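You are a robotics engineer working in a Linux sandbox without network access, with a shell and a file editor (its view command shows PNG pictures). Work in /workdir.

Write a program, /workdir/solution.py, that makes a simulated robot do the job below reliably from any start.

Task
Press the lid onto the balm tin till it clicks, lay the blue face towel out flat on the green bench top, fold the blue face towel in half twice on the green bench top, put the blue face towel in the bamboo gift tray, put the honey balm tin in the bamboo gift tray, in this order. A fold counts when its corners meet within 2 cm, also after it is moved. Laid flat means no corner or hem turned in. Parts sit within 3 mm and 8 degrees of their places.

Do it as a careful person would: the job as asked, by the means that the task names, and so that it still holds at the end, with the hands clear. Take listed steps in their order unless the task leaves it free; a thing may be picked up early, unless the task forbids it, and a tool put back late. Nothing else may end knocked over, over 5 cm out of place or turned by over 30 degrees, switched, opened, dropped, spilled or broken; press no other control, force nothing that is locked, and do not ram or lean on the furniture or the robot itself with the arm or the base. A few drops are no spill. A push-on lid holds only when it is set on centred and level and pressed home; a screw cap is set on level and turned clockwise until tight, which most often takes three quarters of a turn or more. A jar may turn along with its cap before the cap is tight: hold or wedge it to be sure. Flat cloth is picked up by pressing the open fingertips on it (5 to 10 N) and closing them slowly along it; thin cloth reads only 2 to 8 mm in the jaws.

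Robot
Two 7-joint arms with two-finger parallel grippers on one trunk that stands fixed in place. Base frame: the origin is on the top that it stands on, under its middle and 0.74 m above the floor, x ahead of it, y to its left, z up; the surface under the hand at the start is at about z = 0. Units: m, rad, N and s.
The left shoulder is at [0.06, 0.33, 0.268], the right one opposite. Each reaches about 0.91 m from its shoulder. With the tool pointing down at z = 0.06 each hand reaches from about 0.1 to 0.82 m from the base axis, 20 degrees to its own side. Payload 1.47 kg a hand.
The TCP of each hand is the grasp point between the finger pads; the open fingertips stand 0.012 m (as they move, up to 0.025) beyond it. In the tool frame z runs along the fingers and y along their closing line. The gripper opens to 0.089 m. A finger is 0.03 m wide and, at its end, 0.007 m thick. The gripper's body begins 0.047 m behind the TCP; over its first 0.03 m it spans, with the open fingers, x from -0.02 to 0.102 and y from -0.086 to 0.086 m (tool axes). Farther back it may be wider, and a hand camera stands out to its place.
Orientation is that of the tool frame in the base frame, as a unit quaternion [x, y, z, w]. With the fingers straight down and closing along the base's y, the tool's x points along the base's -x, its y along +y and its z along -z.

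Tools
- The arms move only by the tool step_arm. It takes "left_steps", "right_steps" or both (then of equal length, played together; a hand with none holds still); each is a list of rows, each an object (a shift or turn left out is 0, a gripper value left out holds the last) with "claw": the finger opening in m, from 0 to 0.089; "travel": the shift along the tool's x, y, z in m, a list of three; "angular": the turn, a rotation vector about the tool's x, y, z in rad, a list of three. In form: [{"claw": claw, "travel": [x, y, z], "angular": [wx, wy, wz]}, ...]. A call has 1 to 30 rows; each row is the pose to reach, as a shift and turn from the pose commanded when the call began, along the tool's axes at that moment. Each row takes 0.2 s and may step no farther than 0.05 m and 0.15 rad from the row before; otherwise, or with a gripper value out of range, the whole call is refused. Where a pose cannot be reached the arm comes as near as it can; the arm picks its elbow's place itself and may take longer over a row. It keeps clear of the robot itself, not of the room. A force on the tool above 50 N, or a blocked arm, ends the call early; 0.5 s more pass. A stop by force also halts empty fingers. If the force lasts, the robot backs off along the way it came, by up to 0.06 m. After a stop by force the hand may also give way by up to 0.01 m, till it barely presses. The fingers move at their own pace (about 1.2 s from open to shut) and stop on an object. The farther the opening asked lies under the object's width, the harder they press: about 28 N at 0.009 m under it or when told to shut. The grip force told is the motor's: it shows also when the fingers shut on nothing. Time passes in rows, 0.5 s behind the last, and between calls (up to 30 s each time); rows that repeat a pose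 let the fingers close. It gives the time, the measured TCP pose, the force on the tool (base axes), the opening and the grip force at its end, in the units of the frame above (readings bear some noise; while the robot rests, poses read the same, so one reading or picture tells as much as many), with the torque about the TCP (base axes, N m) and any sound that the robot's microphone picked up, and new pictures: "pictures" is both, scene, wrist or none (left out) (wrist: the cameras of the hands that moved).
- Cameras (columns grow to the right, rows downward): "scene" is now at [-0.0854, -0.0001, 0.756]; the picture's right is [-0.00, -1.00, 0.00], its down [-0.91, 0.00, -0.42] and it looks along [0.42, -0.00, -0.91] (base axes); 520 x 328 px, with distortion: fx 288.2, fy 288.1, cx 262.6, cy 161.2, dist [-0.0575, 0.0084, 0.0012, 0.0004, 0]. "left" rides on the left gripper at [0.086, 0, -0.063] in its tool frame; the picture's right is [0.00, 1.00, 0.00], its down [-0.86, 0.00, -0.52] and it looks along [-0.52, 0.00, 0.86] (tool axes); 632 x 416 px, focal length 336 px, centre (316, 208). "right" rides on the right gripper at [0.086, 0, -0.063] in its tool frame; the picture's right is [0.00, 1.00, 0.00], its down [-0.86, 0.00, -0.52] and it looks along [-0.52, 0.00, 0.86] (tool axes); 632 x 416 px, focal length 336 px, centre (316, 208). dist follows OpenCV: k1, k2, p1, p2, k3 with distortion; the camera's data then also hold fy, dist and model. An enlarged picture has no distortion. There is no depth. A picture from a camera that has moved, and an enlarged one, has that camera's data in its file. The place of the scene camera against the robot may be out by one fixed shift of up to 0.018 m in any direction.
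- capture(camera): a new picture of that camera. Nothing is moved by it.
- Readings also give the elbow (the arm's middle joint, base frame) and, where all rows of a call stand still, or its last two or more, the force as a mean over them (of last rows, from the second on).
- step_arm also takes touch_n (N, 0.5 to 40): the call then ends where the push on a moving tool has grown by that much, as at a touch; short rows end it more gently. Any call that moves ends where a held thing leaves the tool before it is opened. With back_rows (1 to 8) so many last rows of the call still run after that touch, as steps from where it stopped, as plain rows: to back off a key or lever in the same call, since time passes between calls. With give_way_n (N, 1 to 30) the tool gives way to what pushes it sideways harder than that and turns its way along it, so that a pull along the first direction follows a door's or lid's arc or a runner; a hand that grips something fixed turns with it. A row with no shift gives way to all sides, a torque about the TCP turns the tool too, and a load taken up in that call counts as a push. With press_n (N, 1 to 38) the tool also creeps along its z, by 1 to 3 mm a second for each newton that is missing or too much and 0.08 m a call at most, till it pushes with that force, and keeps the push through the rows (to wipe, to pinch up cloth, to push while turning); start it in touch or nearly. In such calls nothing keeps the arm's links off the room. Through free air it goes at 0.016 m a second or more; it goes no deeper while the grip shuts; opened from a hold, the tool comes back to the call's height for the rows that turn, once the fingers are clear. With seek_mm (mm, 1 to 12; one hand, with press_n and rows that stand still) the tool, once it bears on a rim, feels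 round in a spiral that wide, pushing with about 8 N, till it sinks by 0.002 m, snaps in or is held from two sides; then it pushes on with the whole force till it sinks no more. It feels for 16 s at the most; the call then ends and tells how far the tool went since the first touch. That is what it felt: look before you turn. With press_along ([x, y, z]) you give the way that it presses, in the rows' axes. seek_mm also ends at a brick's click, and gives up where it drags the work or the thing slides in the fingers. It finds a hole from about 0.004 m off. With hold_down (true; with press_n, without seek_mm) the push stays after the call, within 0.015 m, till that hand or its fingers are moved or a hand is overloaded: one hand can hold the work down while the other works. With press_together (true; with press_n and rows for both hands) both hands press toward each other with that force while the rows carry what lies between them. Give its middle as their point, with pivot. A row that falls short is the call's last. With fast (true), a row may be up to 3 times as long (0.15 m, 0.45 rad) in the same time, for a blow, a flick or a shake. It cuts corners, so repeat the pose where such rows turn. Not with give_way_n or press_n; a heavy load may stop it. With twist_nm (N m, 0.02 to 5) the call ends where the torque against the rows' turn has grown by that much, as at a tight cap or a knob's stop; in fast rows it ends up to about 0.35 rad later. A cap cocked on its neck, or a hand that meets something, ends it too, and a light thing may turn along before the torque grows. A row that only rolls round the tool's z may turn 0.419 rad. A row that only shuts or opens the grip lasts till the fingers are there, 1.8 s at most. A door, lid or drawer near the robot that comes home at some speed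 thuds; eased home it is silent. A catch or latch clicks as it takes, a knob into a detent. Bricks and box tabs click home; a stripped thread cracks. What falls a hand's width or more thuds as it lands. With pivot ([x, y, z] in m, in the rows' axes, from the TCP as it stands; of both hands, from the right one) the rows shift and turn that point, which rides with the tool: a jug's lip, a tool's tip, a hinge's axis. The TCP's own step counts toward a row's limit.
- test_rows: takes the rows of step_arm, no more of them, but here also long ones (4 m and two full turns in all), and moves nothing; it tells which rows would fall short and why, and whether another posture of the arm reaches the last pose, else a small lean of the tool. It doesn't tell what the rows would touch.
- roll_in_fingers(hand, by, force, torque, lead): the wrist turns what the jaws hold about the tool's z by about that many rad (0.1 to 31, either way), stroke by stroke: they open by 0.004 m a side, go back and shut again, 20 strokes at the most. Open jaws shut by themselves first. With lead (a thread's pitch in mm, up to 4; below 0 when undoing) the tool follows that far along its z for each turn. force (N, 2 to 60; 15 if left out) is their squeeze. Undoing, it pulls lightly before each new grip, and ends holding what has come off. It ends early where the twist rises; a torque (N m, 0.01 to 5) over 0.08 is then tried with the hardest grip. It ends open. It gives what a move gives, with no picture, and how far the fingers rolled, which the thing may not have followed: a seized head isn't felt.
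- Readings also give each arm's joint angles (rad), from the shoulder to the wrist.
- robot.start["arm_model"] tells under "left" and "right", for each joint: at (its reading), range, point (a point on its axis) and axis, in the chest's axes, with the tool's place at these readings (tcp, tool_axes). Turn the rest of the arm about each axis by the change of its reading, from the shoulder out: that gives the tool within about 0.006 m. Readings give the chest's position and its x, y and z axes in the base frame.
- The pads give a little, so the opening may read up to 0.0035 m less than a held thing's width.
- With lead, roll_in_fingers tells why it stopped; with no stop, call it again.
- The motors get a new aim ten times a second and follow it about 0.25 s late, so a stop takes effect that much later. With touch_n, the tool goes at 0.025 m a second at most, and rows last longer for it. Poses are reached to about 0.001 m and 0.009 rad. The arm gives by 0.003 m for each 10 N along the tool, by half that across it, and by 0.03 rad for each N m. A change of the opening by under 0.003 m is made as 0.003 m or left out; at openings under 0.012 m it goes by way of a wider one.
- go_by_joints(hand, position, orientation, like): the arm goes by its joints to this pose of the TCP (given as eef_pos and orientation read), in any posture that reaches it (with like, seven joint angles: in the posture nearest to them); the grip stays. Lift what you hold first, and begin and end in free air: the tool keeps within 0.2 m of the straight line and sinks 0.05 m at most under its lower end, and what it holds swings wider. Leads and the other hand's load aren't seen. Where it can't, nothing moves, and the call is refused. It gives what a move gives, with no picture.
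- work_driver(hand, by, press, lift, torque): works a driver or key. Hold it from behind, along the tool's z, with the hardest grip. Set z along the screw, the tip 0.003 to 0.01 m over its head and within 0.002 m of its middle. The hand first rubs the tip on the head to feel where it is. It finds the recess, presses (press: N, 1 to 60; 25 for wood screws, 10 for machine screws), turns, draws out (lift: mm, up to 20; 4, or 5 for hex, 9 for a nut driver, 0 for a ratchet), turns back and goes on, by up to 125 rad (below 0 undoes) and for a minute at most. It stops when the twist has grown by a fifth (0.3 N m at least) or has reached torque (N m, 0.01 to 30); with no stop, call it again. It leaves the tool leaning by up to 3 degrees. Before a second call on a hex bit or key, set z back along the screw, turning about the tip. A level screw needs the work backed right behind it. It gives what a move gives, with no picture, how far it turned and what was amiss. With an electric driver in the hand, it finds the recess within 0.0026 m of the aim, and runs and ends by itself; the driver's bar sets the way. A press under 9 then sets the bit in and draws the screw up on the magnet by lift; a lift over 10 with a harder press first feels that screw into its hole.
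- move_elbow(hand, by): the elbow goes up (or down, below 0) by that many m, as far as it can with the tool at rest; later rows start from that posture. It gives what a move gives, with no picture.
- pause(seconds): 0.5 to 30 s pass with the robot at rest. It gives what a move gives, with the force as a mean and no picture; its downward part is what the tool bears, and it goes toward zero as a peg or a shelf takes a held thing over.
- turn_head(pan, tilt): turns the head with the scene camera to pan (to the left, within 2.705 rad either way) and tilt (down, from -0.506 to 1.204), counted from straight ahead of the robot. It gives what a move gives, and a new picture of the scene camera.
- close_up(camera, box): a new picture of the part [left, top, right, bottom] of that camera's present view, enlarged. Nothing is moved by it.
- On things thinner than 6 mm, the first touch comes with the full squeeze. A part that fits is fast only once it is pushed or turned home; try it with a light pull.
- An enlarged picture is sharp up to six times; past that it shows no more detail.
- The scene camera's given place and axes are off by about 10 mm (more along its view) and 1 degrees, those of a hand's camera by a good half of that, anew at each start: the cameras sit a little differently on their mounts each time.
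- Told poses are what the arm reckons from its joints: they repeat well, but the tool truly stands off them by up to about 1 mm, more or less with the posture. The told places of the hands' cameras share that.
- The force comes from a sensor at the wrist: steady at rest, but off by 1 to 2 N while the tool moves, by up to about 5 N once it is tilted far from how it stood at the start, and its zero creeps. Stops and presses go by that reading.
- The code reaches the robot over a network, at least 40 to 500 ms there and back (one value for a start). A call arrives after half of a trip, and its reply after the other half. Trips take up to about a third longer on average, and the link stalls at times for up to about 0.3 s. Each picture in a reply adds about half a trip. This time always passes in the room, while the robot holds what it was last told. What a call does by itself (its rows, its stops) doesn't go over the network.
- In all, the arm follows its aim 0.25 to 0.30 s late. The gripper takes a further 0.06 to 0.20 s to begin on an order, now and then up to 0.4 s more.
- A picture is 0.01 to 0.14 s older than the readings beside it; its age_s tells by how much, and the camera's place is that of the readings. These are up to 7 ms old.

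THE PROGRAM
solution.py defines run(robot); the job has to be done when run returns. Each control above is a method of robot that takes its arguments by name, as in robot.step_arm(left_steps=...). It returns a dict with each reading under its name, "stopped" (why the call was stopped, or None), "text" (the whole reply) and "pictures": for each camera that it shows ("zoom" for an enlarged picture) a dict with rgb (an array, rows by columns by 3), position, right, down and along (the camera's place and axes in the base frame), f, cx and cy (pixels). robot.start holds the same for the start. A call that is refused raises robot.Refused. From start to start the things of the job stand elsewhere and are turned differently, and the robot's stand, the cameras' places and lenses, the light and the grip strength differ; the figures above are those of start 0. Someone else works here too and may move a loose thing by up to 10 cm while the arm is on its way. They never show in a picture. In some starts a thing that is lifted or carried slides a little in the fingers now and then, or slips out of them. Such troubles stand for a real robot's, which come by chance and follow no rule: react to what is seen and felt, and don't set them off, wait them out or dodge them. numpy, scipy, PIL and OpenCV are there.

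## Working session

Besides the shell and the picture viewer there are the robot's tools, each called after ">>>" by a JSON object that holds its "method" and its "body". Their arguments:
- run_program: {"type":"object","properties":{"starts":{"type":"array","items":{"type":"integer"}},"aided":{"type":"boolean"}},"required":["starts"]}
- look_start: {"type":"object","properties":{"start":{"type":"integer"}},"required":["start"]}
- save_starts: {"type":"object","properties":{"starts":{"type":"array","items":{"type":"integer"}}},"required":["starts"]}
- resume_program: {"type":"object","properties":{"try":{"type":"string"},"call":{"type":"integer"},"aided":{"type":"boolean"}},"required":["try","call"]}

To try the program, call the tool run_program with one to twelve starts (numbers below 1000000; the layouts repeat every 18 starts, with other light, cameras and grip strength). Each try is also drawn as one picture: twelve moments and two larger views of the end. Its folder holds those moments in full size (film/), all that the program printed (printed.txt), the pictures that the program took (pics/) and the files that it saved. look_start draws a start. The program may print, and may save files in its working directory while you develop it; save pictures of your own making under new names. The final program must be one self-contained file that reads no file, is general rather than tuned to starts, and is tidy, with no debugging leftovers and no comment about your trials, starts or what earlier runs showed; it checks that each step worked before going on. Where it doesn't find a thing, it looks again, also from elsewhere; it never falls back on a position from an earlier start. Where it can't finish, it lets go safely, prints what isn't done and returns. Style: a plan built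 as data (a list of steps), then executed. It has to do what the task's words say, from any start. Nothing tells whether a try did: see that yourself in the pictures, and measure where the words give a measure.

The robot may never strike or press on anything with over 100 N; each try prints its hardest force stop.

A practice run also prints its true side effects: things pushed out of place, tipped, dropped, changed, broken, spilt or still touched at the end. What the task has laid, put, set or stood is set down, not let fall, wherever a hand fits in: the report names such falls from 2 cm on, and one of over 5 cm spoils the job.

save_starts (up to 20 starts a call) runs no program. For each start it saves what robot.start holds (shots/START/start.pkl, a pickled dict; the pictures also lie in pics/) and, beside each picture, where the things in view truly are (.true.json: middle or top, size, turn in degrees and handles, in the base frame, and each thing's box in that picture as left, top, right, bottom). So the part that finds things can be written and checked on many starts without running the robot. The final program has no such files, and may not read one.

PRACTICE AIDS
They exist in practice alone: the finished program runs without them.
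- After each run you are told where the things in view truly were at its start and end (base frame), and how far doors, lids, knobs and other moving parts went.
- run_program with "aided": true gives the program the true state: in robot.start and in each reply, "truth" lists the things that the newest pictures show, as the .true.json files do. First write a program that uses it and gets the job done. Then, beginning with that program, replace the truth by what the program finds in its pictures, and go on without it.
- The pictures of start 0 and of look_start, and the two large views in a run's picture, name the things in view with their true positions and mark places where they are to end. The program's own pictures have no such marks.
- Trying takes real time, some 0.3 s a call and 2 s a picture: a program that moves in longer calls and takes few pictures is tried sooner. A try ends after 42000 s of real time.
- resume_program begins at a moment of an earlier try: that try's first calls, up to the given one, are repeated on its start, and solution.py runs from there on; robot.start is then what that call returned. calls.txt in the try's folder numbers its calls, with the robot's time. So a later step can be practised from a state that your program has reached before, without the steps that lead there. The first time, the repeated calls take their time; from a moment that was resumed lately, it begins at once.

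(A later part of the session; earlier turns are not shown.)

```bash
cd /workdir && cat src/d_work.py src/e_tin.py
```

```text
# ---------------------------------------------------------------- the work place

PARKED = {"left": pose((0.36, 0.46), 0.25, 0.4), "right": pose((0.36, -0.30), 0.30, 0.1)}


def looking_down(hand, xy, height, heading=0.0):
    """The pose that holds a hand's camera plumb over a point, with the fingers out of its way."""
    p = pose(xy, height, heading, 0.35 * way(heading))
    p[:3] -= axes(p) @ [0.086, 0, -0.063 - TIP]
    return in_reach(hand, p)


def away(xy):
    return np.linalg.norm(GRID - np.asarray(xy)[:2], axis=-1)


def beyond(value, limit):
    return np.maximum(0, value - limit)


class Bench:
    """What the hands' cameras have shown of the work place."""

    def __init__(self, rig):
        self.rig = rig
        self.fingertips = {hand: [] for hand in SIDE}
        self.tints = dict.fromkeys(SIDE)
        self.bare = np.zeros(GRID.shape[:2], bool)
        self.discs = {}
        self.tray, self.walls_seen = None, False
        for hand, picture in rig.state.get("pictures", {}).items():
            self.calibrate(hand, picture)

    def calibrate(self, hand, picture):
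        seen = find_fingertips(picture) if hand in SIDE and self.rig.width(hand) > OPEN - 0.001 else None
        if seen is not None:
            self.fingertips[hand].append(seen)

    def look(self, hand):
        picture = self.rig.call("capture", camera=hand)["pictures"][hand]
        self.calibrate(hand, picture)
        if not self.fingertips[hand]:
            raise Trouble(f"the {hand} camera doesn't show its fingertips")
        view = View(picture, mount_error(np.median(self.fingertips[hand], axis=0)), self.tints[hand])
        self.tints[hand] = view.tint
        known = view.from_above(view.known)
        self.bare[known] = view.bare()[known]
        return view

    def look_from(self, hand, p):
        self.rig.travel({hand: p}, claw=OPEN, rest=1)
        return self.look(hand)

    def park(self, *hands):
        goals = {hand: PARKED[hand] for hand in hands or SIDE if gap(self.rig.pose(hand), PARKED[hand]) > 0.02}
        if goals:
            self.rig.travel(goals, claw=OPEN)

    def clear(self):
        return all(self.rig.pose(hand)[2] > 0.15 for hand in SIDE)

    def find_walls(self):
        for xy, heading in (((0.33, -0.25), 2.4), ((0.36, -0.28), 2.1), ((0.38, -0.18), 2.6)):
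            walls = find_walls(self.look_from("right", pose(xy, 0.31, heading)))
            if walls is not None:
                self.rig.walls, self.walls_seen = walls, True
                return self.park("right")
        raise Trouble("the bench's edges are not in sight")

    def find_tray(self):
        """Looks down on the whole tray; gives that view."""
        x = self.rig.walls[0] - 0.24
        places = [(x, 0.3), (x, 0.1), (x, 0.5), (x - 0.1, 0.3)] if self.tray is None else [self.tray.middle, (x, 0.3)]
        for _ in range(6):
            view = self.look_from("left", looking_down("left", places.pop(0), 0.46))
            tray = find_tray(view)
            if tray and tray.whole:
                self.tray = tray
                return view
            places = ([tray.middle] if tray else []) + places + [(x, 0.2), (x, 0.4)]
        raise Trouble("the tray is not in sight")

    def survey(self):
        self.find_walls()
        self.find_tray()

    def surveyed(self):
        return self.walls_seen and self.tray is not None

    def zone(self):
        """The far left corner of where the towel is spread out: beside the tray, clear of the walls,
        and so that the near right corner is not too close to the right arm's base."""
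        x = min(0.58, self.rig.walls[0] - 0.10)
        least = self.rig.walls[1] + TOWEL_LENGTH + 0.12
        options = np.linspace(max(least, self.tray.right_edge - 0.08), least, 20)
        return np.array([x, max(options, key=lambda y: min(0.2, gap((x - TOWEL_WIDTH, y - TOWEL_LENGTH + 0.02), BASE["right"])))])

    def find_disc(self, kind):
        """Looks round the left arm's base till the lid or the tin shows; gives its rough place."""
        sweep = [(-0.1, 0.33), (-1.1, 0.27), (0.9, 0.31), (-0.7, 0.48), (0.3, 0.45), (1.8, 0.28), (-0.55, 0.25), (0.4, 0.25)]
        while kind not in self.discs and sweep:
            outward, distance = sweep.pop(0)
            view = self.look_from("left", pose(BASE["left"] + distance * way(outward), 0.2, outward))
            self.discs.update({name: disc["place"] for name, disc in find_discs(view).items()})
        if kind not in self.discs:
            raise Trouble(f"the {kind} is not in sight")
        return self.discs[kind]

    def free_spot(self, clearance, cost):
        """The bare spot in the left hand's reach where a cost, given on the grid, is least."""
        bare = ~opened(~self.bare, 3)
        room = CELL * cv2.distanceTransform(bare.astype(np.uint8), cv2.DIST_L2, 5)
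        fit = ((room > clearance) & (away(BASE["left"]) > 0.14) & (away(BASE["left"]) < 0.6) & (away((0, 0)) > 0.2)
               & (GRID[..., 0] < self.rig.walls[0] - 0.17) & (GRID[..., 0] > 0.02) & (GRID[..., 1] > -0.16))
        if not fit.any():
            raise Trouble("no free spot is in sight")
        return GRID[fit][cost[fit].argmin()]


# ---------------------------------------------------------------- the tin and its lid

DISC_WIDTH = 0.054
GRIP_DEPTH = {"lid": 0.0105, "tin": 0.019}      # of the fingertips under the top
HEIGHT = {"lid": 0.012, "tin": 0.026, "shut": 0.028}
CARRY = 0.035                                   # how far a carried thing is lifted


def disc_grip(place, z, heading, lean):
    """The pose for a round thing, leaning back about the closing line, with the fingers' lowest edge at z."""
    xy = np.asarray(place)[:2] - 0.025 * lean * way(heading)
    return pose(xy, z + 0.015 * np.sin(lean) - shortening(DISC_WIDTH), heading, -lean * way(heading))


def least_lean(place, heading):
    return next((a for a in np.arange(0, 0.46, 0.025) if overreach("left", disc_grip(place, 0, heading, a)) == 0), None)


class Tin:
    """The left hand's work on the tin. Once it is shut, it is known by its lid."""

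    def __init__(self, rig, bench):
        self.rig, self.bench = rig, bench
        self.spot, self.fast = None, False

    def choose_grip(self, kind, place, slope, lean):
        """The heading and lean that keep the fingers clear of other things and across the thing's slope."""
        options = []
        for turn in np.arange(-1.5, 1.51, 0.15):
            heading = azimuth("left", place) + turn
            needed = least_lean(place, heading)
            line = across(way(heading))
            if needed is None or gap(place, BASE["left"]) - 0.086 * abs(np.sin(turn)) < 0.1:
                continue
            fingers = np.array([[place[:2] + side * out * line + along * way(heading)
                                 for out in (0.036, 0.041, 0.046) for along in (-0.015, 0, 0.015)] for side in (-1, 1)])
            cost = ((~self.bench.bare[cell(fingers)]).mean(1) ** 2).sum() + 6 * abs(slope @ line) + needed + 0.1 * abs(turn)
            for name, other in self.bench.discs.items():
                cost += 200 * (name != kind) * beyond(0.036, np.linalg.norm(fingers - other[:2], axis=-1).min())
            options.append((cost, heading, max(needed, lean)))
        if not options:
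            raise Trouble(f"the {kind} is out of reach")
        return min(options)[1:]

    def sight(self, kind, lean=0.0):
        """Hovers over the lid or tin, which may have been moved, till it lies right under the fingers."""
        for _ in range(5):
            place = self.bench.find_disc(kind)
            heading, slant = self.choose_grip(kind, place, np.zeros(2), lean)
            seen = find_discs(self.bench.look_from("left", backed(disc_grip(place, place[2], heading, slant), 0.09)))
            del self.bench.discs[kind]
            self.bench.discs.update({name: disc["place"] for name, disc in seen.items()})
            if kind in seen and gap(seen[kind]["place"], place) < 0.025:
                return seen[kind]
        raise Trouble(f"the {kind} is not where it showed")

    def squeeze(self):
        self.rig.set_claw(["left"], 0.03)
        self.check_hold()

    def check_hold(self):
        if not 0.046 < self.rig.width("left") < 0.06:
            raise Trouble("the left hand holds neither tin nor lid")

    def pick(self, kind, depth, lean=0.0):
        """Takes the lid or tin; gives the lean of the grip."""
        disc = self.sight(kind, lean)
        place = disc["place"]
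        heading, lean = self.choose_grip(kind, place, disc["slope"], lean)
        grip = disc_grip(place, max(0.0015, place[2] - depth), heading, lean)
        self.rig.move({"left": [backed(grip, 0.07), backed(grip, depth + 0.008)]}, claw=0.074)
        if self.rig.move({"left": grip}, step=0.004, touch_n=3):
            short = self.rig.pose("left")[2] - grip[2]
            if short > depth - 0.006:
                raise Trouble(f"a finger came down on the {kind}")
            self.rig.move({"left": raised(grip, grip[2] + short + 0.0045)})
        self.squeeze()
        return lean

    def set_down(self, drop, press=None):
        """Lowers the held thing till it bears, and lets go."""
        self.check_hold()
        here = self.rig.pose("left")
        if not self.rig.move({"left": raised(here, here[2] - drop)}, step=0.0025, touch_n=2):
            raise Trouble("nothing bore the thing that was set down")
        self.check_hold()
        if press:
            self.rig.call("step_arm", left_steps=[{}] * 4, press_n=press)
        self.rig.set_claw(["left"], self.rig.width("left") + 0.022)

    def move_to(self, kind, depth, spot, heading):
        """Stands the lid or tin on a spot of the bench."""
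        lean = self.pick(kind, depth, least_lean(spot, heading))
        z, top = self.rig.pose("left")[2], self.bench.discs.pop(kind)[2]
        self.rig.travel({"left": raised(disc_grip(spot, 0, heading, lean), z + 0.012)}, height=z + CARRY)
        self.set_down(top + 0.01)
        self.bench.discs[kind] = np.r_[spot, HEIGHT[kind]]

    def centre(self, spot, z, heading):
        """Squeezes a thing from two sides, which centres it under the hand; ends holding it."""
        for turn in (np.pi / 4, -np.pi / 4):
            self.rig.set_claw(["left"], 0.08)
            self.rig.move({"left": disc_grip(spot, z, heading + turn, 0)})
            self.squeeze()

    def work_spot(self, kind, other):
        """A free spot near the lid or tin, apart from the other one; the tin keeps out of the towel's way."""
        cost = (away(self.bench.find_disc(kind)) + 20 * beyond(0.28, away(BASE["left"])) + 20 * beyond(0.115, away(other))
                + 20 * (kind == "tin") * beyond(self.bench.zone()[1] + 0.16, GRID[..., 1]))
        return self.bench.free_spot(0.06, cost)

    def lay_lid_aside(self):
        spot = self.work_spot("lid", self.spot)
        self.move_to("lid", GRIP_DEPTH["lid"], spot, azimuth("left", self.spot))
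        return spot

    def lid_lies_on(self):
        return self.spot is not None and gap(self.bench.find_disc("lid"), self.spot) < 0.045

    def stand(self):
        """Stands the open tin level on a known spot of the bench."""
        if self.lid_lies_on():
            self.lay_lid_aside()
        self.spot = None
        spot = self.work_spot("tin", self.bench.find_disc("lid"))
        heading = azimuth("left", spot)
        self.move_to("tin", GRIP_DEPTH["tin"], spot, heading)
        self.centre(spot, 0.008, heading)
        self.rig.set_claw(["left"], 0.08)
        self.spot = spot

    def stands(self):
        if self.spot is None or self.lid_lies_on():
            return False
        tin = self.sight("tin")
        return gap(tin["place"], self.spot) < 0.006 and tin["place"][2] < HEIGHT["tin"] + 0.008

    def cover(self):
        """Sets the lid on the tin, centred and level."""
        heading = azimuth("left", self.spot)
        self.centre(self.lay_lid_aside(), 0.002, heading)
        del self.bench.discs["lid"]
        self.rig.travel({"left": disc_grip(self.spot, HEIGHT["tin"] + 0.008, heading - np.pi / 4, 0)}, height=CARRY)
        self.rig.clicked = False
        self.set_down(0.022, press=5)
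        self.bench.discs["lid"] = np.r_[self.spot, HEIGHT["shut"]]

    def covered(self):
        lid = self.sight("lid")
        return (gap(lid["place"], self.spot) < 0.007 and abs(lid["place"][2] - HEIGHT["shut"] - 0.001) < 0.006
                and np.linalg.norm(lid["slope"]) < 0.1)

    def press(self):
        """Pushes on the lid's middle with the shut fingertips, harder and harder, till it clicks.
        Without a click the lid is lifted aside: the tin comes along only if it is fast."""
        over = pose(self.sight("lid")["place"], HEIGHT["shut"] + 0.012, self.rig.pose("left")[3])
        self.rig.move({"left": raised(over, 0.07)}, claw=0.0, rest=5)
        self.rig.move({"left": over})
        self.rig.move({"left": raised(over, HEIGHT["shut"] - 0.004)}, step=0.0025, touch_n=3)
        for force in (12, 22, 31, 38):
            self.rig.call("step_arm", left_steps=[{}] * 7, press_n=force)
            if self.rig.clicked:
                break
        self.rig.move({"left": raised(over, 0.07)})
        if not self.rig.clicked:
            self.lay_lid_aside()
        lid = self.sight("lid")
        self.fast = lid["place"][2] > 0.02 and np.linalg.norm(lid["slope"]) < 0.1

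    def shut(self):
        return self.fast

    def place_in_tray(self):
        """The middle of the widest stretch of the tray's floor that the towel leaves free."""
        cloth = find_cloth(self.bench.find_tray(), 0.02)
        if cloth is None:
            raise Trouble("the towel is not in sight in the tray")
        tray, half = self.bench.tray, TRAY_INSIDE[1] / 2
        covered = tray.local(cloth.points)[:, 1]
        free, end = max((half - covered.max(), 1), (half + covered.min(), -1))
        return end * (half - np.clip(free / 2, DISC_WIDTH / 2 + 0.005, 0.05))

    def pack(self):
        """Carries the shut tin low along the tray's near side, lifts it over the rim and stands it beside the towel."""
        left = self.place_in_tray()
        tray = self.bench.tray
        spot, front = tray.at(0, left), tray.at(-TRAY_INSIDE[0] / 2 - 0.055, left)
        heading = nearest_heading("left", spot, angle(tray.length))
        lean = self.pick("lid", GRIP_DEPTH["tin"], least_lean(spot, heading))
        z, top = self.rig.pose("left")[2], self.bench.discs.pop("lid")[2]
        bottom = z - top + HEIGHT["shut"]
        over = raised(disc_grip(spot, 0, heading, lean), bottom + TRAY_RIM + 0.012)
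        self.rig.travel({"left": in_reach("left", pose(front, over[2], heading))}, height=over[2])
        self.rig.move({"left": [over, raised(over, bottom + TRAY_FLOOR + 0.014)]}, step=0.025)
        self.set_down(0.03)
        self.bench.discs["lid"] = np.r_[spot, HEIGHT["shut"] + TRAY_FLOOR]

    def packed(self):
        lid = self.sight("lid")
        return (self.bench.tray.holds(lid["place"], DISC_WIDTH / 2 - 0.005) and np.linalg.norm(lid["slope"]) < 0.14
                and abs(lid["place"][2] - HEIGHT["shut"] - TRAY_FLOOR) < 0.009)
```

```bash
cd /workdir && cat src/f_towel.py src/z_plan.py; for f in dev/build.sh dev/hooks.py dev/log.py dev/brief.sh dev/corners.py dev/data.py dev/tile.py; do echo "### $f"; cat $f; done
```

```text
# ---------------------------------------------------------------- the towel

INWARD = {"left": -np.pi / 2, "right": np.pi / 2}      # from each hand to the other, while both hold the towel
LAYING = [(0.03, 1.02), (0.2, 0.9), (0.54, 0.66), (0.85, 0.36), (1.05, 0.12), (1.12, 0.06)]  # ahead and up, in towel widths
ARCHES = {1: [(0.03, 0.04), (0.2, 0.08), (0.45, 0.09), (0.7, 0.06), (0.86, 0.04), (1, 0.024)],     # of a fold, by its layers:
          2: [(0.03, 0.04), (0.2, 0.10), (0.45, 0.13), (0.7, 0.09), (0.88, 0.05), (1, 0.032)]}     # share of the way, height
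LANDING = {1: 0.028, 2: 0.036}                          # how far past the fingers a folded hem comes to lie
INSET = {1: 0.02, 2: 0.03, 4: 0.06}                     # of a grip from its corner
CREEP = {"left": -0.003, "right": 0.010}                # the first fold's inner corners go so much inward: the second draws them out
SIDES = {1: (TOWEL_WIDTH, TOWEL_LENGTH), 2: (0.146, 0.413), 4: (0.15, 0.207)}


class Towel:
    """Both hands' work on the towel."""

    def __init__(self, rig, bench):
        self.rig, self.bench = rig, bench
        self.place, self.cloth, self.corners = None, None, None
        self.twist = {}             # of each holding hand's heading against the way to the other grip
        self.trailed = None         # where the tip lies that hung lowest, which is a true corner
        self.missed = []            # where grips led to nothing

    def look(self, z):
        """Looks down on the whole towel."""
        self.bench.park("left")
        middle = self.bench.zone() - [TOWEL_WIDTH / 2, TOWEL_LENGTH / 2]
        places = [middle - [0.04, 0.08] if self.place is None else self.place, middle, middle + [0, 0.25], middle - [0.12, 0]]
        for height in (0.48, 0.5, 0.56, 0.6, 0.6, 0.6, 0.6):
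            xy = np.clip((places.pop(0) if places else middle) + [0.02, 0], [0.3, self.rig.walls[1] + 0.22], [self.rig.walls[0] - 0.15, 0.2])
            cloth = find_cloth(self.bench.look_from("right", looking_down("right", xy, height)), z)
            if cloth and cloth.whole:
                self.cloth, self.place = cloth, cloth.middle
                return cloth
            if cloth:
                places.insert(0, (cloth.points.min(0) + cloth.points.max(0)) / 2)
        raise Trouble("the towel is not in sight as a whole")

    def lies_in(self, layers, stray=0.012, margins=(0.016, 0.016)):
        """Looks whether the towel lies as a rectangle of so many layers, with its length across the bench."""
        self.cloth = None
        quad, misfit = self.look(0.002 + 0.003 * layers).quad()
        self.corners = [Corner(quad[i], [unit(quad[j % 4] - quad[i]) for j in (i - 1, i + 1)]) for i in range(4)]
        sides = np.linalg.norm(np.roll(quad, -1, 0) - quad, axis=1).reshape(2, 2)
        return misfit < stray and (np.abs(sides - SIDES[layers]) < margins).all()

    def crowding(self, p):
        """How far the gripper's body would come too near to a wall."""
        body = p[:2] + np.array([[0.11, 0.035, -0.1], [0.11, -0.035, -0.1], [0, 0.07, -0.1], [0, -0.07, -0.1],
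                                 [-0.05, 0, -0.2]]) @ axes(p)[:2].T
        return max(0.0, body[:, 0].max() + 0.012 - self.rig.walls[0], self.rig.walls[1] + 0.012 - body[:, 1].min())

    def awkwardness(self, hand, p):
        return 50 * overreach(hand, p) + 100 * self.crowding(p) + np.linalg.norm(p[4:])

    def grip(self, hand, xy, along, later, lean=(0.0, 0.0)):
        """The pose for a pinch that closes across `along`, such that the wrist can turn that to a later pose's heading."""
        options = []
        for twist in np.pi * np.arange(-2, 3):
            heading = later[3] + wrap(angle(along) - later[3]) + twist
            winding = max(abs(heading - azimuth(hand, xy)), abs(later[3] + twist - azimuth(hand, later)))
            for tilt in np.arange(-0.6, 0.61, 0.025):
                p = pose(xy, 0, heading, lean + tilt * way(heading))
                options.append((5 * beyond(winding, 2.3) + 0.5 * (twist != 0) + self.awkwardness(hand, p), twist, p))
        _, self.twist[hand], p = min(options, key=lambda option: option[0])
        return p

    def tip_grip(self, hand, corner, along, later):
        """The pose, opening and push that scoop up a whole tip, with both fingers on the bench."""
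        return self.grip(hand, corner.place + 0.035 * corner.inward, along, later), 0.08 if corner.opening > 1.15 else 0.065, 7

    def top_grip(self, hand, corner, along, later):
        """The same for a pleat of the top layer alone, with both fingers on the cloth."""
        return self.grip(hand, corner.place + 0.06 * corner.inward, along, later), 0.03, 5

    def hem_grip(self, hand, corner, along, later, layers=1):
        """The same for a hem, with one finger beside it on the bench and one on the cloth."""
        hem = max(corner.edges, key=lambda edge: edge @ along)
        onto = across(hem) * np.sign(across(hem) @ corner.inward)
        width = 0.033 + 0.005 * layers
        return self.grip(hand, corner.place + INSET[layers] * hem + (width / 2 - 0.007) * onto, along, later,
                         onto * 0.0033 * layers / width), width, 7

    def sight(self, hand, corner, layers=1):
        """The corner as the hand over it sees it."""
        cloth = find_cloth(self.bench.look(hand), 0.002 + 0.003 * layers)
        near = [c for c in (cloth.corners(15 if layers == 1 else 24) if cloth else [])
                if gap(c.place, corner.place) < 0.03 and c.inward @ corner.inward > 0.7]
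        if not near:
            raise Trouble("the towel's corner is not where it showed")
        return min(near, key=lambda c: gap(c.place, corner.place))

    def take(self, corners, plan, layers=1):
        """Looks at the corners from close by and pinches them; `plan` gives the hands' grips for them."""
        grips = {hand: grip[0] for hand, grip in plan(corners).items()}
        self.rig.travel({hand: backed(p, 0.085) for hand, p in grips.items()}, claw=OPEN, rest=1,
                        ahead={hand: [p] for hand, p in grips.items()})
        self.pinch(plan({hand: self.sight(hand, corner, layers) for hand, corner in corners.items()}))

    def pinch(self, grips):
        """Sets the open fingertips down and closes them slowly while they press."""
        widths = {hand: width for hand, (_, width, _) in grips.items()}

        def down_to(*heights):
            return {hand: [backed(p, z - shortening(width)) for z in heights] for hand, (p, width, _) in grips.items()}

        self.rig.move(down_to(0.06, 0.025), step=0.02, claw=widths, rest=1)
        self.rig.move(down_to(-0.006), step=0.005, touch_n=2.5)
        for shares in ((1, 1, 1, 0.5), (0,)):
            self.rig.call("step_arm", press_n=max(push for _, _, push in grips.values()),
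                          **{hand + "_steps": [{"claw": width * share} for share in shares] for hand, width in widths.items()})
        self.check_hold(*grips)

    def check_hold(self, *hands):
        for hand in hands:
            if not 0.0015 < self.rig.width(hand) < 0.03:
                raise Trouble(f"the {hand} hand doesn't hold the towel")

    def release(self, *hands, width=0.02):
        self.rig.set_claw(hands, width)
        self.rig.move({hand: in_reach(hand, backed(self.rig.pose(hand), 0.07)) for hand in hands}, step=0.025)

    def let_go(self):
        """Lowers the towel onto its zone if it is in the air, and opens the hands."""
        shut = {hand: self.rig.pose(hand) for hand in SIDE if self.rig.width(hand) < 0.03}
        if any(p[2] > 0.06 and self.rig.width(hand) > 0.0015 for hand, p in shut.items()):
            x, y = self.bench.zone() - [0.1, 0]
            shift = np.clip(middle := np.mean([p[1] for p in shut.values()]), y - 0.3, y - 0.15) - middle
            self.rig.move({hand: [in_reach(hand, pose((x - back, p[1] + shift), z, p[3]))
                                  for back, z in ((0.15, max(p[2], 0.08)), (0, 0.04))] for hand, p in shut.items()}, step=0.03)
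            self.place = None
        if shut:
            self.rig.set_claw(shut, 0.04)

    def take_tip(self, hand, corner, later, grip):
        self.take({hand: corner}, lambda seen: {hand: grip(hand, seen[hand], seen[hand].inward, later)})

    def hem_grips(self, corners, later):
        along = unit(corners["left"].place - corners["right"].place)
        return {hand: (self.tip_grip if corner.opening < 1.15 else self.hem_grip)(hand, corner, -SIDE[hand] * along, later[hand])
                for hand, corner in corners.items()}

    def take_hem(self, corners, later):
        """Pinches a hem near both its ends."""
        self.take(corners, lambda seen: self.hem_grips(seen, later))

    def held_at(self, x, z, span, twist):
        """The poses of both hands that hold a stretch of the towel across the middle of its zone."""
        middle = self.bench.zone()[1] - TOWEL_LENGTH / 2
        return {hand: in_reach(hand, pose((x, middle + SIDE[hand] * span / 2), z, INWARD[hand] + twist.get(hand, 0)), way(0))
                for hand in SIDE}

    def lay(self, longest, depth):
        """Hangs the towel up between the hands, draws it taut and lays it down away from the robot."""
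        last = self.bench.zone()[0] - 0.02
        first = max(0.19, last - 1.12 * depth)
        here = {hand: self.rig.pose(hand) for hand in SIDE}
        hung = self.held_at(first, 1.1 * depth, min(gap(*here.values()), longest - 0.01) - 0.01, self.twist)
        self.rig.move({hand: [in_reach(hand, raised(here[hand], max(0.1, here[hand][2]))),
                              in_reach(hand, raised((here[hand] + hung[hand]) / 2, hung[hand][2])), hung[hand]]
                       for hand in SIDE}, step=0.035, rest=2)
        self.rig.move(self.held_at(first, 1.1 * depth, longest, self.twist), step=0.004, touch_n=2)
        self.check_hold(*SIDE)
        span = gap(self.rig.pose("left"), self.rig.pose("right")) - 0.004
        path = [self.held_at(first + (last - first) * ahead / 1.12, up * depth, span, self.twist) for ahead, up in LAYING]
        self.rig.move({hand: [poses[hand] for poses in path] for hand in SIDE}, step=0.03)
        self.release(*SIDE)
        self.place, self.missed = self.bench.zone() - [depth / 2, TOWEL_LENGTH / 2], []
        return path[-1]["left"][:2]

    def misses(self, corner):
        return sum(gap(corner.place, place) < 0.03 for place in self.missed)

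    def lay_by_tips(self, cloth, layered):
        """Lifts the towel by a tip, trails it over the bench, and lays it out by that tip and the trailing one."""
        later = self.held_at(0.2, 0.3, 0.45, {})

        def merit(tip):
            known = self.trailed is not None and gap(tip.place, self.trailed) < 0.07
            return (0.2 * known + (tip.place[0] if layered else gap(tip.place, cloth.middle)) - 0.05 * tip.opening - 0.15 * self.misses(tip)
                    - 0.1 * self.awkwardness("right", self.tip_grip("right", tip, tip.inward, later["right"])[0]))

        tip = max(cloth.corners(), key=merit, default=None)
        if tip is None:
            raise Trouble("the towel shows no corner")
        grip = self.top_grip if layered or self.misses(tip) % 2 else self.tip_grip
        self.missed.append(tip.place)
        self.take_tip("right", tip, later["right"], grip)
        start, heading = self.bench.zone() - [0.2, 0.02], INWARD["right"] + self.twist["right"]
        here = self.rig.pose("right")
        trail = [in_reach("right", pose(start - [0, by], z, heading)) for by, z in ((0, 0.49), (0.08, 0.435), (0.25, 0.355), (0.37, 0.245))]
        self.rig.move({"right": [in_reach("right", raised(here, 0.12)), in_reach("right", raised((here + trail[0]) / 2, 0.4)), trail[0]]},
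                      rest=3, ahead={"right": trail})
        self.rig.move({"right": trail}, step=0.035)
        self.check_hold("right")
        cloth = find_cloth(self.bench.look_from("left", looking_down("left", start - [0, 0.02], 0.33)))
        tip = max(cloth.corners() if cloth else [], key=lambda c: c.place[1], default=None)
        if tip is None:
            raise Trouble("the towel's trailing tip is not in sight")
        self.take_tip("left", tip, later["left"], self.tip_grip)
        self.trailed = self.lay(0.47, 0.24)

    def long_hem(self, cloth):
        """The corners at the ends of a long hem that lies open on top and within reach, if there is one."""
        later, options = self.held_at(0.2, 0.3, 0.37, {}), []
        for pair in combinations(cloth.corners(), 2):
            left, right = sorted(pair, key=lambda c: -c.place[1])
            misfit = abs(gap(left.place, right.place) - TOWEL_LENGTH)
            if misfit > 0.06 or max(left.opening, right.opening) > 2.0 or left.place[1] - right.place[1] < 0.2:
                continue
            corners, edge = {"left": left, "right": right}, cloth.edge_along(left.place, right.place)
            awkward = max(self.awkwardness(hand, grip[0]) for hand, grip in self.hem_grips(corners, later).items())
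            if edge > 0.015 and awkward < 1 and self.misses(left) + self.misses(right) < 4:
                options.append((misfit + 0.02 * awkward - min(edge, 0.04) - 0.02 * (left.place[0] + right.place[0]), corners))
        return min(options, key=lambda option: option[0])[1] if options else None

    def spread(self):
        """One round towards a flat towel: by a long hem if one shows, else by two tips."""
        cloth = self.cloth or self.look(0.005)
        quad, stray = cloth.quad()
        layered = stray < 0.025 and cloth.spread < 0.75 and all(abs(unit(quad[i] - quad[i - 1]) @ unit(quad[i - 1] - quad[i - 2])) < 0.3 for i in range(4))
        corners = None if layered else self.long_hem(cloth)
        if corners is None:
            return self.lay_by_tips(cloth, layered)
        self.missed += [corner.place for corner in corners.values()]
        self.take_hem(corners, self.held_at(0.2, 0.3, 0.37, {}))
        self.lay(TOWEL_LENGTH - 0.02, TOWEL_WIDTH)
        self.trailed = None

    def flat(self):
        return self.lies_in(1) and gap(self.corners[1].place, self.bench.zone()) < 0.06 and abs(self.corners[1].edges[1][0]) < 0.2

    def fold(self, goals, ahead, insets, layers):
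        """Carries the held corners over to the goal corners, lets them down there and lets go."""
        starts = {hand: self.rig.pose(hand) for hand in goals}

        def course(corners):
            ways = {}
            for hand, corner in corners.items():
                start, hem = starts[hand], min(corner.edges, key=lambda edge: abs(edge @ ahead))
                end = corner.place + insets[hand] * hem - LANDING[layers] * ahead
                ways[hand] = [in_reach(hand, pose(start[:2] + share * (end - start[:2]), z, start[3], start[4:]))
                              for share, z in ARCHES[layers]]
            return ways

        dragged = {hand: Corner(corner.place - 0.015 * ahead, corner.edges) for hand, corner in goals.items()}
        self.rig.move({hand: poses[:-1] for hand, poses in course(dragged).items()}, step=0.025, rest=2)
< truncated lines 249-285 >
...e tray's rim and lets it down inside.
        The hand stays low and keeps its lean, so that the layers don't slide on each other."""
        near_left, far_left, far_right, near_right = self.corners
        self.bench.park("right")
        self.bench.find_tray()
        tray, ahead = self.bench.tray, self.leftward()
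        self.take_end("left", far_left, near_left, 4, tray.middle)
        held = self.rig.pose("left")
        turn = wrap(angle(tray.length) - angle(ahead))
        aside = gap(near_left.place, far_left.place) / 2 - INSET[4]
        end = gap(far_left.place, far_right.place) - TRAY_INSIDE[1] / 2
        lean = Rotation.from_rotvec([0, 0, turn]).apply(np.r_[held[4:], 0])[:2]
        path = [pose(tray.at(aside, left), z, held[3] + turn, lean)
                for left, z in ((-0.19, 0.058), (end - 0.09, 0.058), (end - 0.04, 0.04), (end, 0.025))
                if left > tray.local(held)[1] + 0.02 or left == end]
        self.rig.move({"left": [raised(held, 0.04) + np.r_[0.015 * ahead, 0, 0, 0, 0]] + path}, step=0.022)
        self.check_hold("left")
        self.release("left", width=0.035)
        self.place = tray.middle

    def packed(self):
        """Looks whether the towel lies inside the tray, still folded."""
        cloth = find_cloth(self.bench.find_tray(), 0.018)
        if cloth is None or not cloth.whole:
            return False
        quad, misfit = cloth.quad()
        sides = np.linalg.norm(np.roll(quad, -1, 0) - quad, axis=1).reshape(2, 2)
        return self.bench.tray.holds(cloth.points, -0.006) and misfit < 0.016 and (np.abs(sides - SIDES[4]) < 0.02).all()


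# ---------------------------------------------------------------- the plan

Step = namedtuple("Step", "name do check tries rescue", defaults=[None])


def make_plan(rig):
    bench = Bench(rig)
    tin, towel = Tin(rig, bench), Towel(rig, bench)
    return [
        Step("find the bench's edges and the tray", bench.survey, bench.surveyed, 2),
        Step("stand the tin on the bench", tin.stand, tin.stands, 6),
        Step("set the lid on the tin", tin.cover, tin.covered, 6),
        Step("press the lid till it clicks", tin.press, tin.shut, 4),
        Step("lay the towel out flat", towel.spread, towel.flat, 24, towel.let_go),
        Step("fold the towel in half", towel.fold_once, towel.folded_once, 7, towel.let_go),
        Step("fold the towel in half again", towel.fold_twice, towel.folded_twice, 6, towel.let_go),
        Step("put the towel in the tray", towel.pack, towel.packed, 4, towel.let_go),
        Step("put the tin in the tray", tin.pack, tin.packed, 4),
        Step("take the hands clear", bench.park, bench.clear, 2),
    ]


def attempt(action):
    """Carries an action out; gives its result, or the trouble that ended it."""
    try:
        return action()
    except Trouble as trouble:
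        print(f"  trouble: {trouble}")
        return trouble


def holds(step):
    result = attempt(step.check)
    return not isinstance(result, Trouble) and bool(result)


def execute(plan, rig):
    """Does the steps in order. After each, it falls back to the last step whose result still holds.
    Gives the steps that are not done."""
    done, tries = 0, Counter()
    while done < len(plan) and tries[done] < plan[done].tries:
        step = plan[done]
        tries[done] += 1
        print(step.name)
        if isinstance(attempt(step.do), Trouble):
            for action in filter(None, (step.rescue, rig.set_free)):
                attempt(action)
        done += 1
        while done and not holds(plan[done - 1]):
            done -= 1
    return plan[done:]


def run(robot):
    rig = Rig(robot)
    plan = make_plan(rig)
    undone = execute(plan, rig)
    if undone:
        attempt(rig.set_free)
        attempt(plan[-1].do)
        print("Not done: " + "; ".join(step.name for step in undone))
    else:
        print("The job is done.")
### dev/build.sh
#!/bin/bash
# usage: dev/build.sh <<EOF def run... ; builds an experiment
cat /workdir/src/[a-z]_*.py /workdir/dev/log.py /workdir/dev/hooks.py - > /workdir/solution.py
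python3 -m py_compile /workdir/solution.py
### dev/hooks.py


# ================= development hooks =================
TIN, LID, TW = "honey balm tin", "balm tin lid", "blue face towel"
L = None
def next_job():
    import fcntl
    with open("/workdir/dev/queue.txt", "r+") as f:
        lines = f.read().strip().split("\n"); f.seek(0); f.truncate(); f.write("\n".join(lines[1:]) + "\n")
    print("JOB", lines[0]); return eval(lines[0] or "{}")
def offsets(tag=""):
    if TW not in L.truths: return
    t = L.truths[TW]; o = np.array(t["own_corners"]); d = o[:, None] - o[None]
    print("   OWN", tag, t["own_corners"], "open", t["lies_open"], "top", t["top_z"], "max h %.0f 3d %.0f" % (1000 * np.linalg.norm(d[..., :2], axis=-1).max(), 1000 * np.linalg.norm(d, axis=-1).max()))
def hook(cls, name, before=None, after=None):
    old = getattr(cls, name)
    def new(self, *a, **k):
        if before: before(self, *a, **k)
        out = old(self, *a, **k)
        if after: after(self, out, *a, **k)
        return out
    setattr(cls, name, new)
def snap(tag, w, hands):
    L.capture(camera="scene"); L.show(tag, w.rig, *hands); offsets(tag)
def _sides(w):
    q, m = w.cloth.quad(); return f"quad {q.ravel()} sides {np.linalg.norm(np.roll(q, -1, 0) - q, axis=1)} stray {m:.4f} spread {w.cloth.spread:.3f}"
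hook(Towel, "pinch", before=lambda w, g: print("   grips", {h: (np.round(v[0], 3).tolist(), v[1]) for h, v in g.items()}), after=lambda w, o, g: snap("pinched", w, g))
hook(Towel, "release", before=lambda w, *h, **k: snap("releasing", w, h))
hook(Towel, "sight", after=lambda w, o, h, c, *a: (print("   sight", h, c.place, "->", o.place, np.round(np.degrees([angle(e) for e in o.edges]))), L.show("", w.rig, h), offsets("sight")))
hook(Towel, "lies_in", after=lambda w, o, n, *a: (L.show(f"lies_in {n} {o} " + _sides(w), w.rig), offsets(f"lies{n}")))
hook(Towel, "packed", after=lambda w, o: (L.show(f"packed {o}", w.rig), offsets("packed")))
hook(Cloth, "edge_along", after=lambda c, o, a, b: print("   hem", a, b, "%.3f edge %.3f" % (gap(a, b), o)))
hook(Tin, "sight", after=lambda t, o, k, *a: L.show(f"sight {k} {o['place']} {o['slope']}", t.rig, things=[LID if k == "lid" else TIN]) if L.truths else print("   sight", k, o["place"], o["slope"]))
hook(Bench, "survey", after=lambda b, o: print("   walls", b.rig.walls, "tray", b.tray.middle, b.tray.size, np.degrees(angle(b.tray.length)) - 90, "zone", b.zone()))
def wire(robot):
    global L
    L = Logged(robot); rig = Rig(L); plan = make_plan(rig)
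    return rig, plan, plan[0].do.__self__, plan[1].do.__self__, plan[4].do.__self__
def resumed(robot):
    """the state as after the survey"""
    r, plan, b, t, w = wire(robot); r.walls = np.array([0.0, 0.0]); return r, plan, b, t, w
def finish(undone):
    L.capture(camera="scene"); offsets("end"); print("UNDONE", [s.name for s in undone], "real %.0f" % (_time.time() - L.t0))
### dev/log.py


# ================= development only =================
import time as _time, pickle as _pickle, json as _json
np.set_printoptions(precision=3, suppress=True, linewidth=200)
_MODEL = {'arm_model': {'left': {'at': [1.34617, -0.38781, -1.11195, 2.07921, -0.36442, 1.26065, -2.75937], 'range': [[-3.05433, 3.05433], [-2.02458, 2.05949], [-3.05433, 3.05433], [-0.05236, 3.15905], [-3.05433, 3.05433], [-1.65806, 3.10669], [-3.05433, 3.05433]], 'point': [[0.06, 0.33, 0.0], [0.06, 0.33, 0.0], [0.0353, 0.438, 0.2713], [0.086, 0.4275, 0.2801], [0.4196, 0.3236, 0.2448], [0.4196, 0.3236, 0.2448], [0.4902, 0.2954, 0.1479]], 'axis': [[0.0, 0.0, -1.0], [0.9749, 0.2228, 0.0], [0.0842, -0.3686, -0.9258], [0.2469, 0.9078, -0.339], [-0.8843, 0.3542, 0.3043], [0.372, 0.9282, 0.0006], [-0.0012, -0.0002, 1.0]], 'slides': [False, False, False, False, False, False, False], 'tcp': [0.4904, 0.2954, -0.0019], 'tool_axes': [[-1.0, -0.001, -0.0012], [-0.001, 1.0, 0.0002], [0.0012, 0.0002, -1.0]]}, 'right': {'at': [0.90809, -0.39985, -0.27943, 2.18306, -0.1103, 1.34495, -2.46702], 'range': [[-3.05433, 3.05433], [-2.02458, 2.05949], [-3.05433, 3.05433], [-0.05236, 3.15905], [-3.05433, 3.05433], [-1.65806, 3.10669], [-3.05433, 3.05433]], 'point': [[0.06, -0.33, 0.0], [0.06, -0.33, 0.0], [-0.0102, -0.4199, 0.2699], [0.0298, -0.3922, 0.2896], [0.3094, -0.1797, 0.2882], [0.3094, -0.1797, 0.2882], [0.3688, -0.1321, 0.1913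]], 'axis': [[0.0, 0.0, 1.0], [-0.7884, 0.6152, 0.0], [-0.2395, -0.3069, 0.9211], [-0.6014, 0.7917, 0.1074], [0.7614, 0.6087, -0.2231], [-0.6244, 0.7811, 0.0002], [0.0005, 0.0006, -1.0]], 'slides': [False, False, False, False, False, False, False], 'tcp': [0.3689, -0.1321, 0.0415], 'tool_axes': [[-1.0, 0.0002, -0.0005], [0.0002, 1.0, 0.0006], [0.0005, 0.0006, -1.0]]}}, 'chest position': [-0.0001, -0.0, 0.2678]}
class Logged:
    def __init__(self, robot):
        self._r, self.Refused, self.n, self.t0, self.quiet = robot, robot.Refused, 0, _time.time(), False
        self.start = dict(robot.start)
        if "arm_model" not in self.start: self.start["arm_model"] = _MODEL["arm_model"]
        self.truths = {}
        self._note(self.start)
        self.last = self.start
    def _note(self, out):
        for t in out.get("truth", []): self.truths[t["name"]] = t
    def __getattr__(self, name):
        def f(**kw):
            out = getattr(self._r, name)(**kw)
            self.n += 1; self._note(out)
            if "left_eef_pos" in out: self.last = out
            notes = [l[:200] for l in out["text"].split("\n") if not l.startswith(("left_","right_","chest","head","clock","stopped in","picture")) and "joints allow" not in l and "times; it has" not in l]
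            st = out.get("stopped") or ""
            notes = [n for n in notes if n != "taken" and not n.startswith("stops so far")]
            if notes or (st and "as much as was asked" not in st) or name == "go_by_joints": print(f"   [{self.n}] {name}", st[:120], notes)
            if out.get("pictures") and out.get("truth"):
                with open("truth.jsonl", "a") as g: g.write(_json.dumps({"n": self.n, "cams": {k: np.asarray(p["position"]).tolist() for k, p in out["pictures"].items()}, "state": {k: v for k, v in out.items() if k.startswith(("left_","right_","clock"))}, "truth": out["truth"]}) + "\n")
            return out
        return f
    def show(self, tag, rig, *hands, things=()):
        o = self.last
        s = f"[{self.n}] t={o['clock']} real={_time.time()-self.t0:.0f} {tag}"
        for h in hands: s += f" | {h[0]} {np.round(rig.pose(h),4)} F{o[h+'_wrist_force']} w={o[h+'_width']} g={o[h+'_gripper_force']}"
        for n in things:
            t = self.truths.get(n)
            if t and n == "blue face towel": s += f"\n      own {t['own_corners']} open {t['lies_open']} top {t['top_z']}"
            elif t: s += f"\n      {n} {t['centre']} tilt {t.get('tilt')}"
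        print(s)
### dev/brief.sh
#!/bin/bash
# brief.sh run [from-pattern] : the log without the routine lines
f=$1/log.txt; [ -f $f ] || f=$1/printed.txt
awk -v p="${2:-lay the towel out flat}" '$0~p{f=1} f' $f | sed "s/'hardest press of base, trunk or arm so far: [0-9]* N'//; s/the commanded pose.*\[/[/; s/out of reach, approached as far as the arm can: row [0-9]*//" | grep -v "step_arm  \[\]\|^   OWN sight\|^   grips\|as much as was asked; \[\]\|real=[0-9]*  |" | cut -c1-${W:-210}
### dev/corners.py
import sys; sys.path.insert(0,'/workdir/dev')
from data import *
ns=load_src()
run=sys.argv[1]; want=sys.argv[2:]
for f,h,p,v,T,st in views(run,ns):
    n=os.path.basename(f)[:3]
    if want and n not in want: continue
    im=p['rgb'][...,::-1].copy()
    tw=T.get('blue face towel')
    c=ns['find_cloth'](v,0.005)
    if c:
        for q in v.pixels(c.points,0.005): cv2.circle(im,tuple(int(round(x)) for x in q),0,(0,255,255),1)
        for k in c.corners(): cv2.circle(im,tuple(int(round(x)) for x in v.pixels(k.place,0.005)),4,(255,0,255),1)
    for o in tw['own_corners']:
        q=v.pixels(np.array(o[:2]),o[2]); cv2.drawMarker(im,tuple(int(round(x)) for x in np.clip(q,-50,900)),(0,0,255),cv2.MARKER_CROSS,9,1)
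    print(n,h,np.round(v.place,3),np.round(ns['mount_error'](np.median(v.tips,axis=0)),4))
    cv2.imwrite(f'v/c_{n}.png',im)
### dev/data.py
import json,glob,os,sys,numpy as np,cv2
def load_src(*names):
    ns={}
    exec("".join(open(f).read() for f in sorted(glob.glob('/workdir/src/*.py'))),ns); return ns
def pic(f):
    d=json.load(open(f[:-4]+'.json')); d={k:(np.array(v) if isinstance(v,list) else v) for k,v in d.items()}
    d['rgb']=np.ascontiguousarray(cv2.imread(f)[...,::-1]); return d
def run_pics(run):
    """yields (file, hand, picture, truth dict, state)"""
    T=[json.loads(l) for l in open(run+'/truth.jsonl')] if os.path.exists(run+'/truth.jsonl') else []
    i=0; known={}
    for f in sorted(glob.glob(run+'/pics/*.png'),key=lambda f:int(os.path.basename(f).split('_')[0])):
        h=f[:-4].split('_')[-1]
        if not os.path.exists(f[:-4]+'.json'): continue
        p=pic(f); st=None
        for j in range(i,len(T)):
            if h in T[j]['cams'] and np.abs(np.array(T[j]['cams'][h])-p['position']).max()<1e-6:
                for k in range(i,j+1):
                    for t in T[k]['truth']: known[t['name']]=t
                st=T[j]; i=j+(len(T[j]['cams'])==1); break
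        yield f,h,p,dict(known),st
def views(run, ns):
    """yields (file, hand, picture, view, truth, state), calibrated as the program would be in the end"""
    P=[x for x in run_pics(run) if x[1] in ('left','right')]
    tips={h:[] for h in ('left','right')}
    for f,h,p,T,st in P:
        if st is None or st['state'].get(h+'_width',0.089)>0.088:
            s=ns['find_fingertips'](p)
            if s is not None: tips[h].append(s)
    tints={}
    for f,h,p,T,st in P:
        if os.path.basename(f).startswith('000') or not tips[h]: continue
        v=ns['View'](p,ns['mount_error'](np.median(tips[h],axis=0)),tints.get(h)); v.first=h not in tints; tints[h]=v.tint; v.tips=np.array(tips[h])
        yield f,h,p,v,T,st
### dev/tile.py
#!/usr/bin/env python3
"""tile.py out cols files..."""
import sys, cv2, numpy as np, os
out, cols = sys.argv[1], int(sys.argv[2])
W = int(os.environ.get("W", 632)); H = int(W * 416 / 632)
ims = []
for f in sys.argv[3:]:
    im = cv2.imread(f)
    s = min(W / im.shape[1], H / im.shape[0])
    im = cv2.resize(im, None, fx=s, fy=s, interpolation=cv2.INTER_AREA if s < 1 else cv2.INTER_CUBIC)
    c = np.zeros((H, W, 3), np.uint8); c[:im.shape[0], :im.shape[1]] = im[:H, :W]
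    parts = f.split("/")
    cv2.putText(c, (parts[1][:16] + " " if len(parts) > 2 else "") + os.path.basename(f)[:-4], (4, 14), 0, 0.45, (0, 0, 255), 1)
    ims.append(c)
while len(ims) % cols: ims.append(np.zeros((H, W, 3), np.uint8))
cv2.imwrite(out, np.vstack([np.hstack(ims[i:i + cols]) for i in range(0, len(ims), cols)]))
```

```bash
cd /workdir; ls runs | tail -20; ls runs/039_start36 | head; nproc
```

```text
031_start19
032_start19
033_start19
034_start19
035_start19
036_start19
037_start19
038_start19
039_start36
039_start38
039_start39
039_start40
039_start41
039_start42
039_start44
039_start45
039_start46
039_start48
039_start49
039_start50
calls.txt
film
film.png
pics
printed.txt
solution.py
truth.jsonl
2
```

```bash
cd /workdir && sed -n 226,290p src/f_towel.py
```

```text
        self.missed += [corner.place for corner in corners.values()]
        self.take_hem(corners, self.held_at(0.2, 0.3, 0.37, {}))
        self.lay(TOWEL_LENGTH - 0.02, TOWEL_WIDTH)
        self.trailed = None

    def flat(self):
        return self.lies_in(1) and gap(self.corners[1].place, self.bench.zone()) < 0.06 and abs(self.corners[1].edges[1][0]) < 0.2

    def fold(self, goals, ahead, insets, layers):
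        """Carries the held corners over to the goal corners, lets them down there and lets go."""
        starts = {hand: self.rig.pose(hand) for hand in goals}

        def course(corners):
            ways = {}
            for hand, corner in corners.items():
                start, hem = starts[hand], min(corner.edges, key=lambda edge: abs(edge @ ahead))
                end = corner.place + insets[hand] * hem - LANDING[layers] * ahead
                ways[hand] = [in_reach(hand, pose(start[:2] + share * (end - start[:2]), z, start[3], start[4:]))
                              for share, z in ARCHES[layers]]
            return ways

        dragged = {hand: Corner(corner.place - 0.015 * ahead, corner.edges) for hand, corner in goals.items()}
        self.rig.move({hand: poses[:-1] for hand, poses in course(dragged).items()}, step=0.025, rest=2)
        seen = {hand: self.sight(hand, corner, layers) for hand, corner in dragged.items()}
        self.rig.move({hand: poses[-1] for hand, poses in course(seen).items()}, step=0.01)
        self.check_hold(*goals)
        self.release(*goals, width=0.015 + 0.005 * layers)
        self.place = np.mean([corner.place for corner in goals.values()], axis=0) - 0.08 * ahead

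    def fold_once(self):
        """Folds the near hem onto the far one."""
        near_left, far_left, far_right, near_right = self.corners
        goals = {"left": far_left, "right": far_right}
        self.take_hem({"left": near_left, "right": near_right}, {hand: pose(goal.place, 0, INWARD[hand]) for hand, goal in goals.items()})
        self.fold(goals, unit(far_left.place + far_right.place - near_left.place - near_right.place),
                  {hand: INSET[1] + CREEP[hand] for hand in SIDE}, 1)

    def folded_once(self):
        return self.lies_in(2, 0.012, (0.009, 0.016))

    def leftward(self):
        near_left, far_left, far_right, near_right = self.corners
        return unit(near_left.place + far_left.place - near_right.place - far_right.place)

    def take_end(self, hand, corner, towards, layers, later):
        """Pinches all layers of a short side, near its far corner."""
        along = unit(towards.place - corner.place)
        self.take({hand: corner}, lambda seen: {hand: self.hem_grip(hand, seen[hand], along, pose(later, 0, angle(along)), layers)}, layers)

    def fold_twice(self):
        """Folds the right end onto the left one."""
        _, far_left, far_right, near_right = self.corners
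        self.take_end("right", far_right, near_right, 2, far_left.place)
        self.fold({"right": far_left}, self.leftward(), {"right": INSET[2]}, 2)

    def folded_twice(self):
        return self.lies_in(4, 0.014, (0.014, 0.016))

    def pack(self):
        """Draws the folded towel by its open end over the tray's rim and lets it down inside.
        The hand stays low and keeps its lean, so that the layers don't slide on each other."""
        near_left, far_left, far_right, near_right = self.corners
        self.bench.park("right")
        self.bench.find_tray()
        tray, ahead = self.bench.tray, self.leftward()
```

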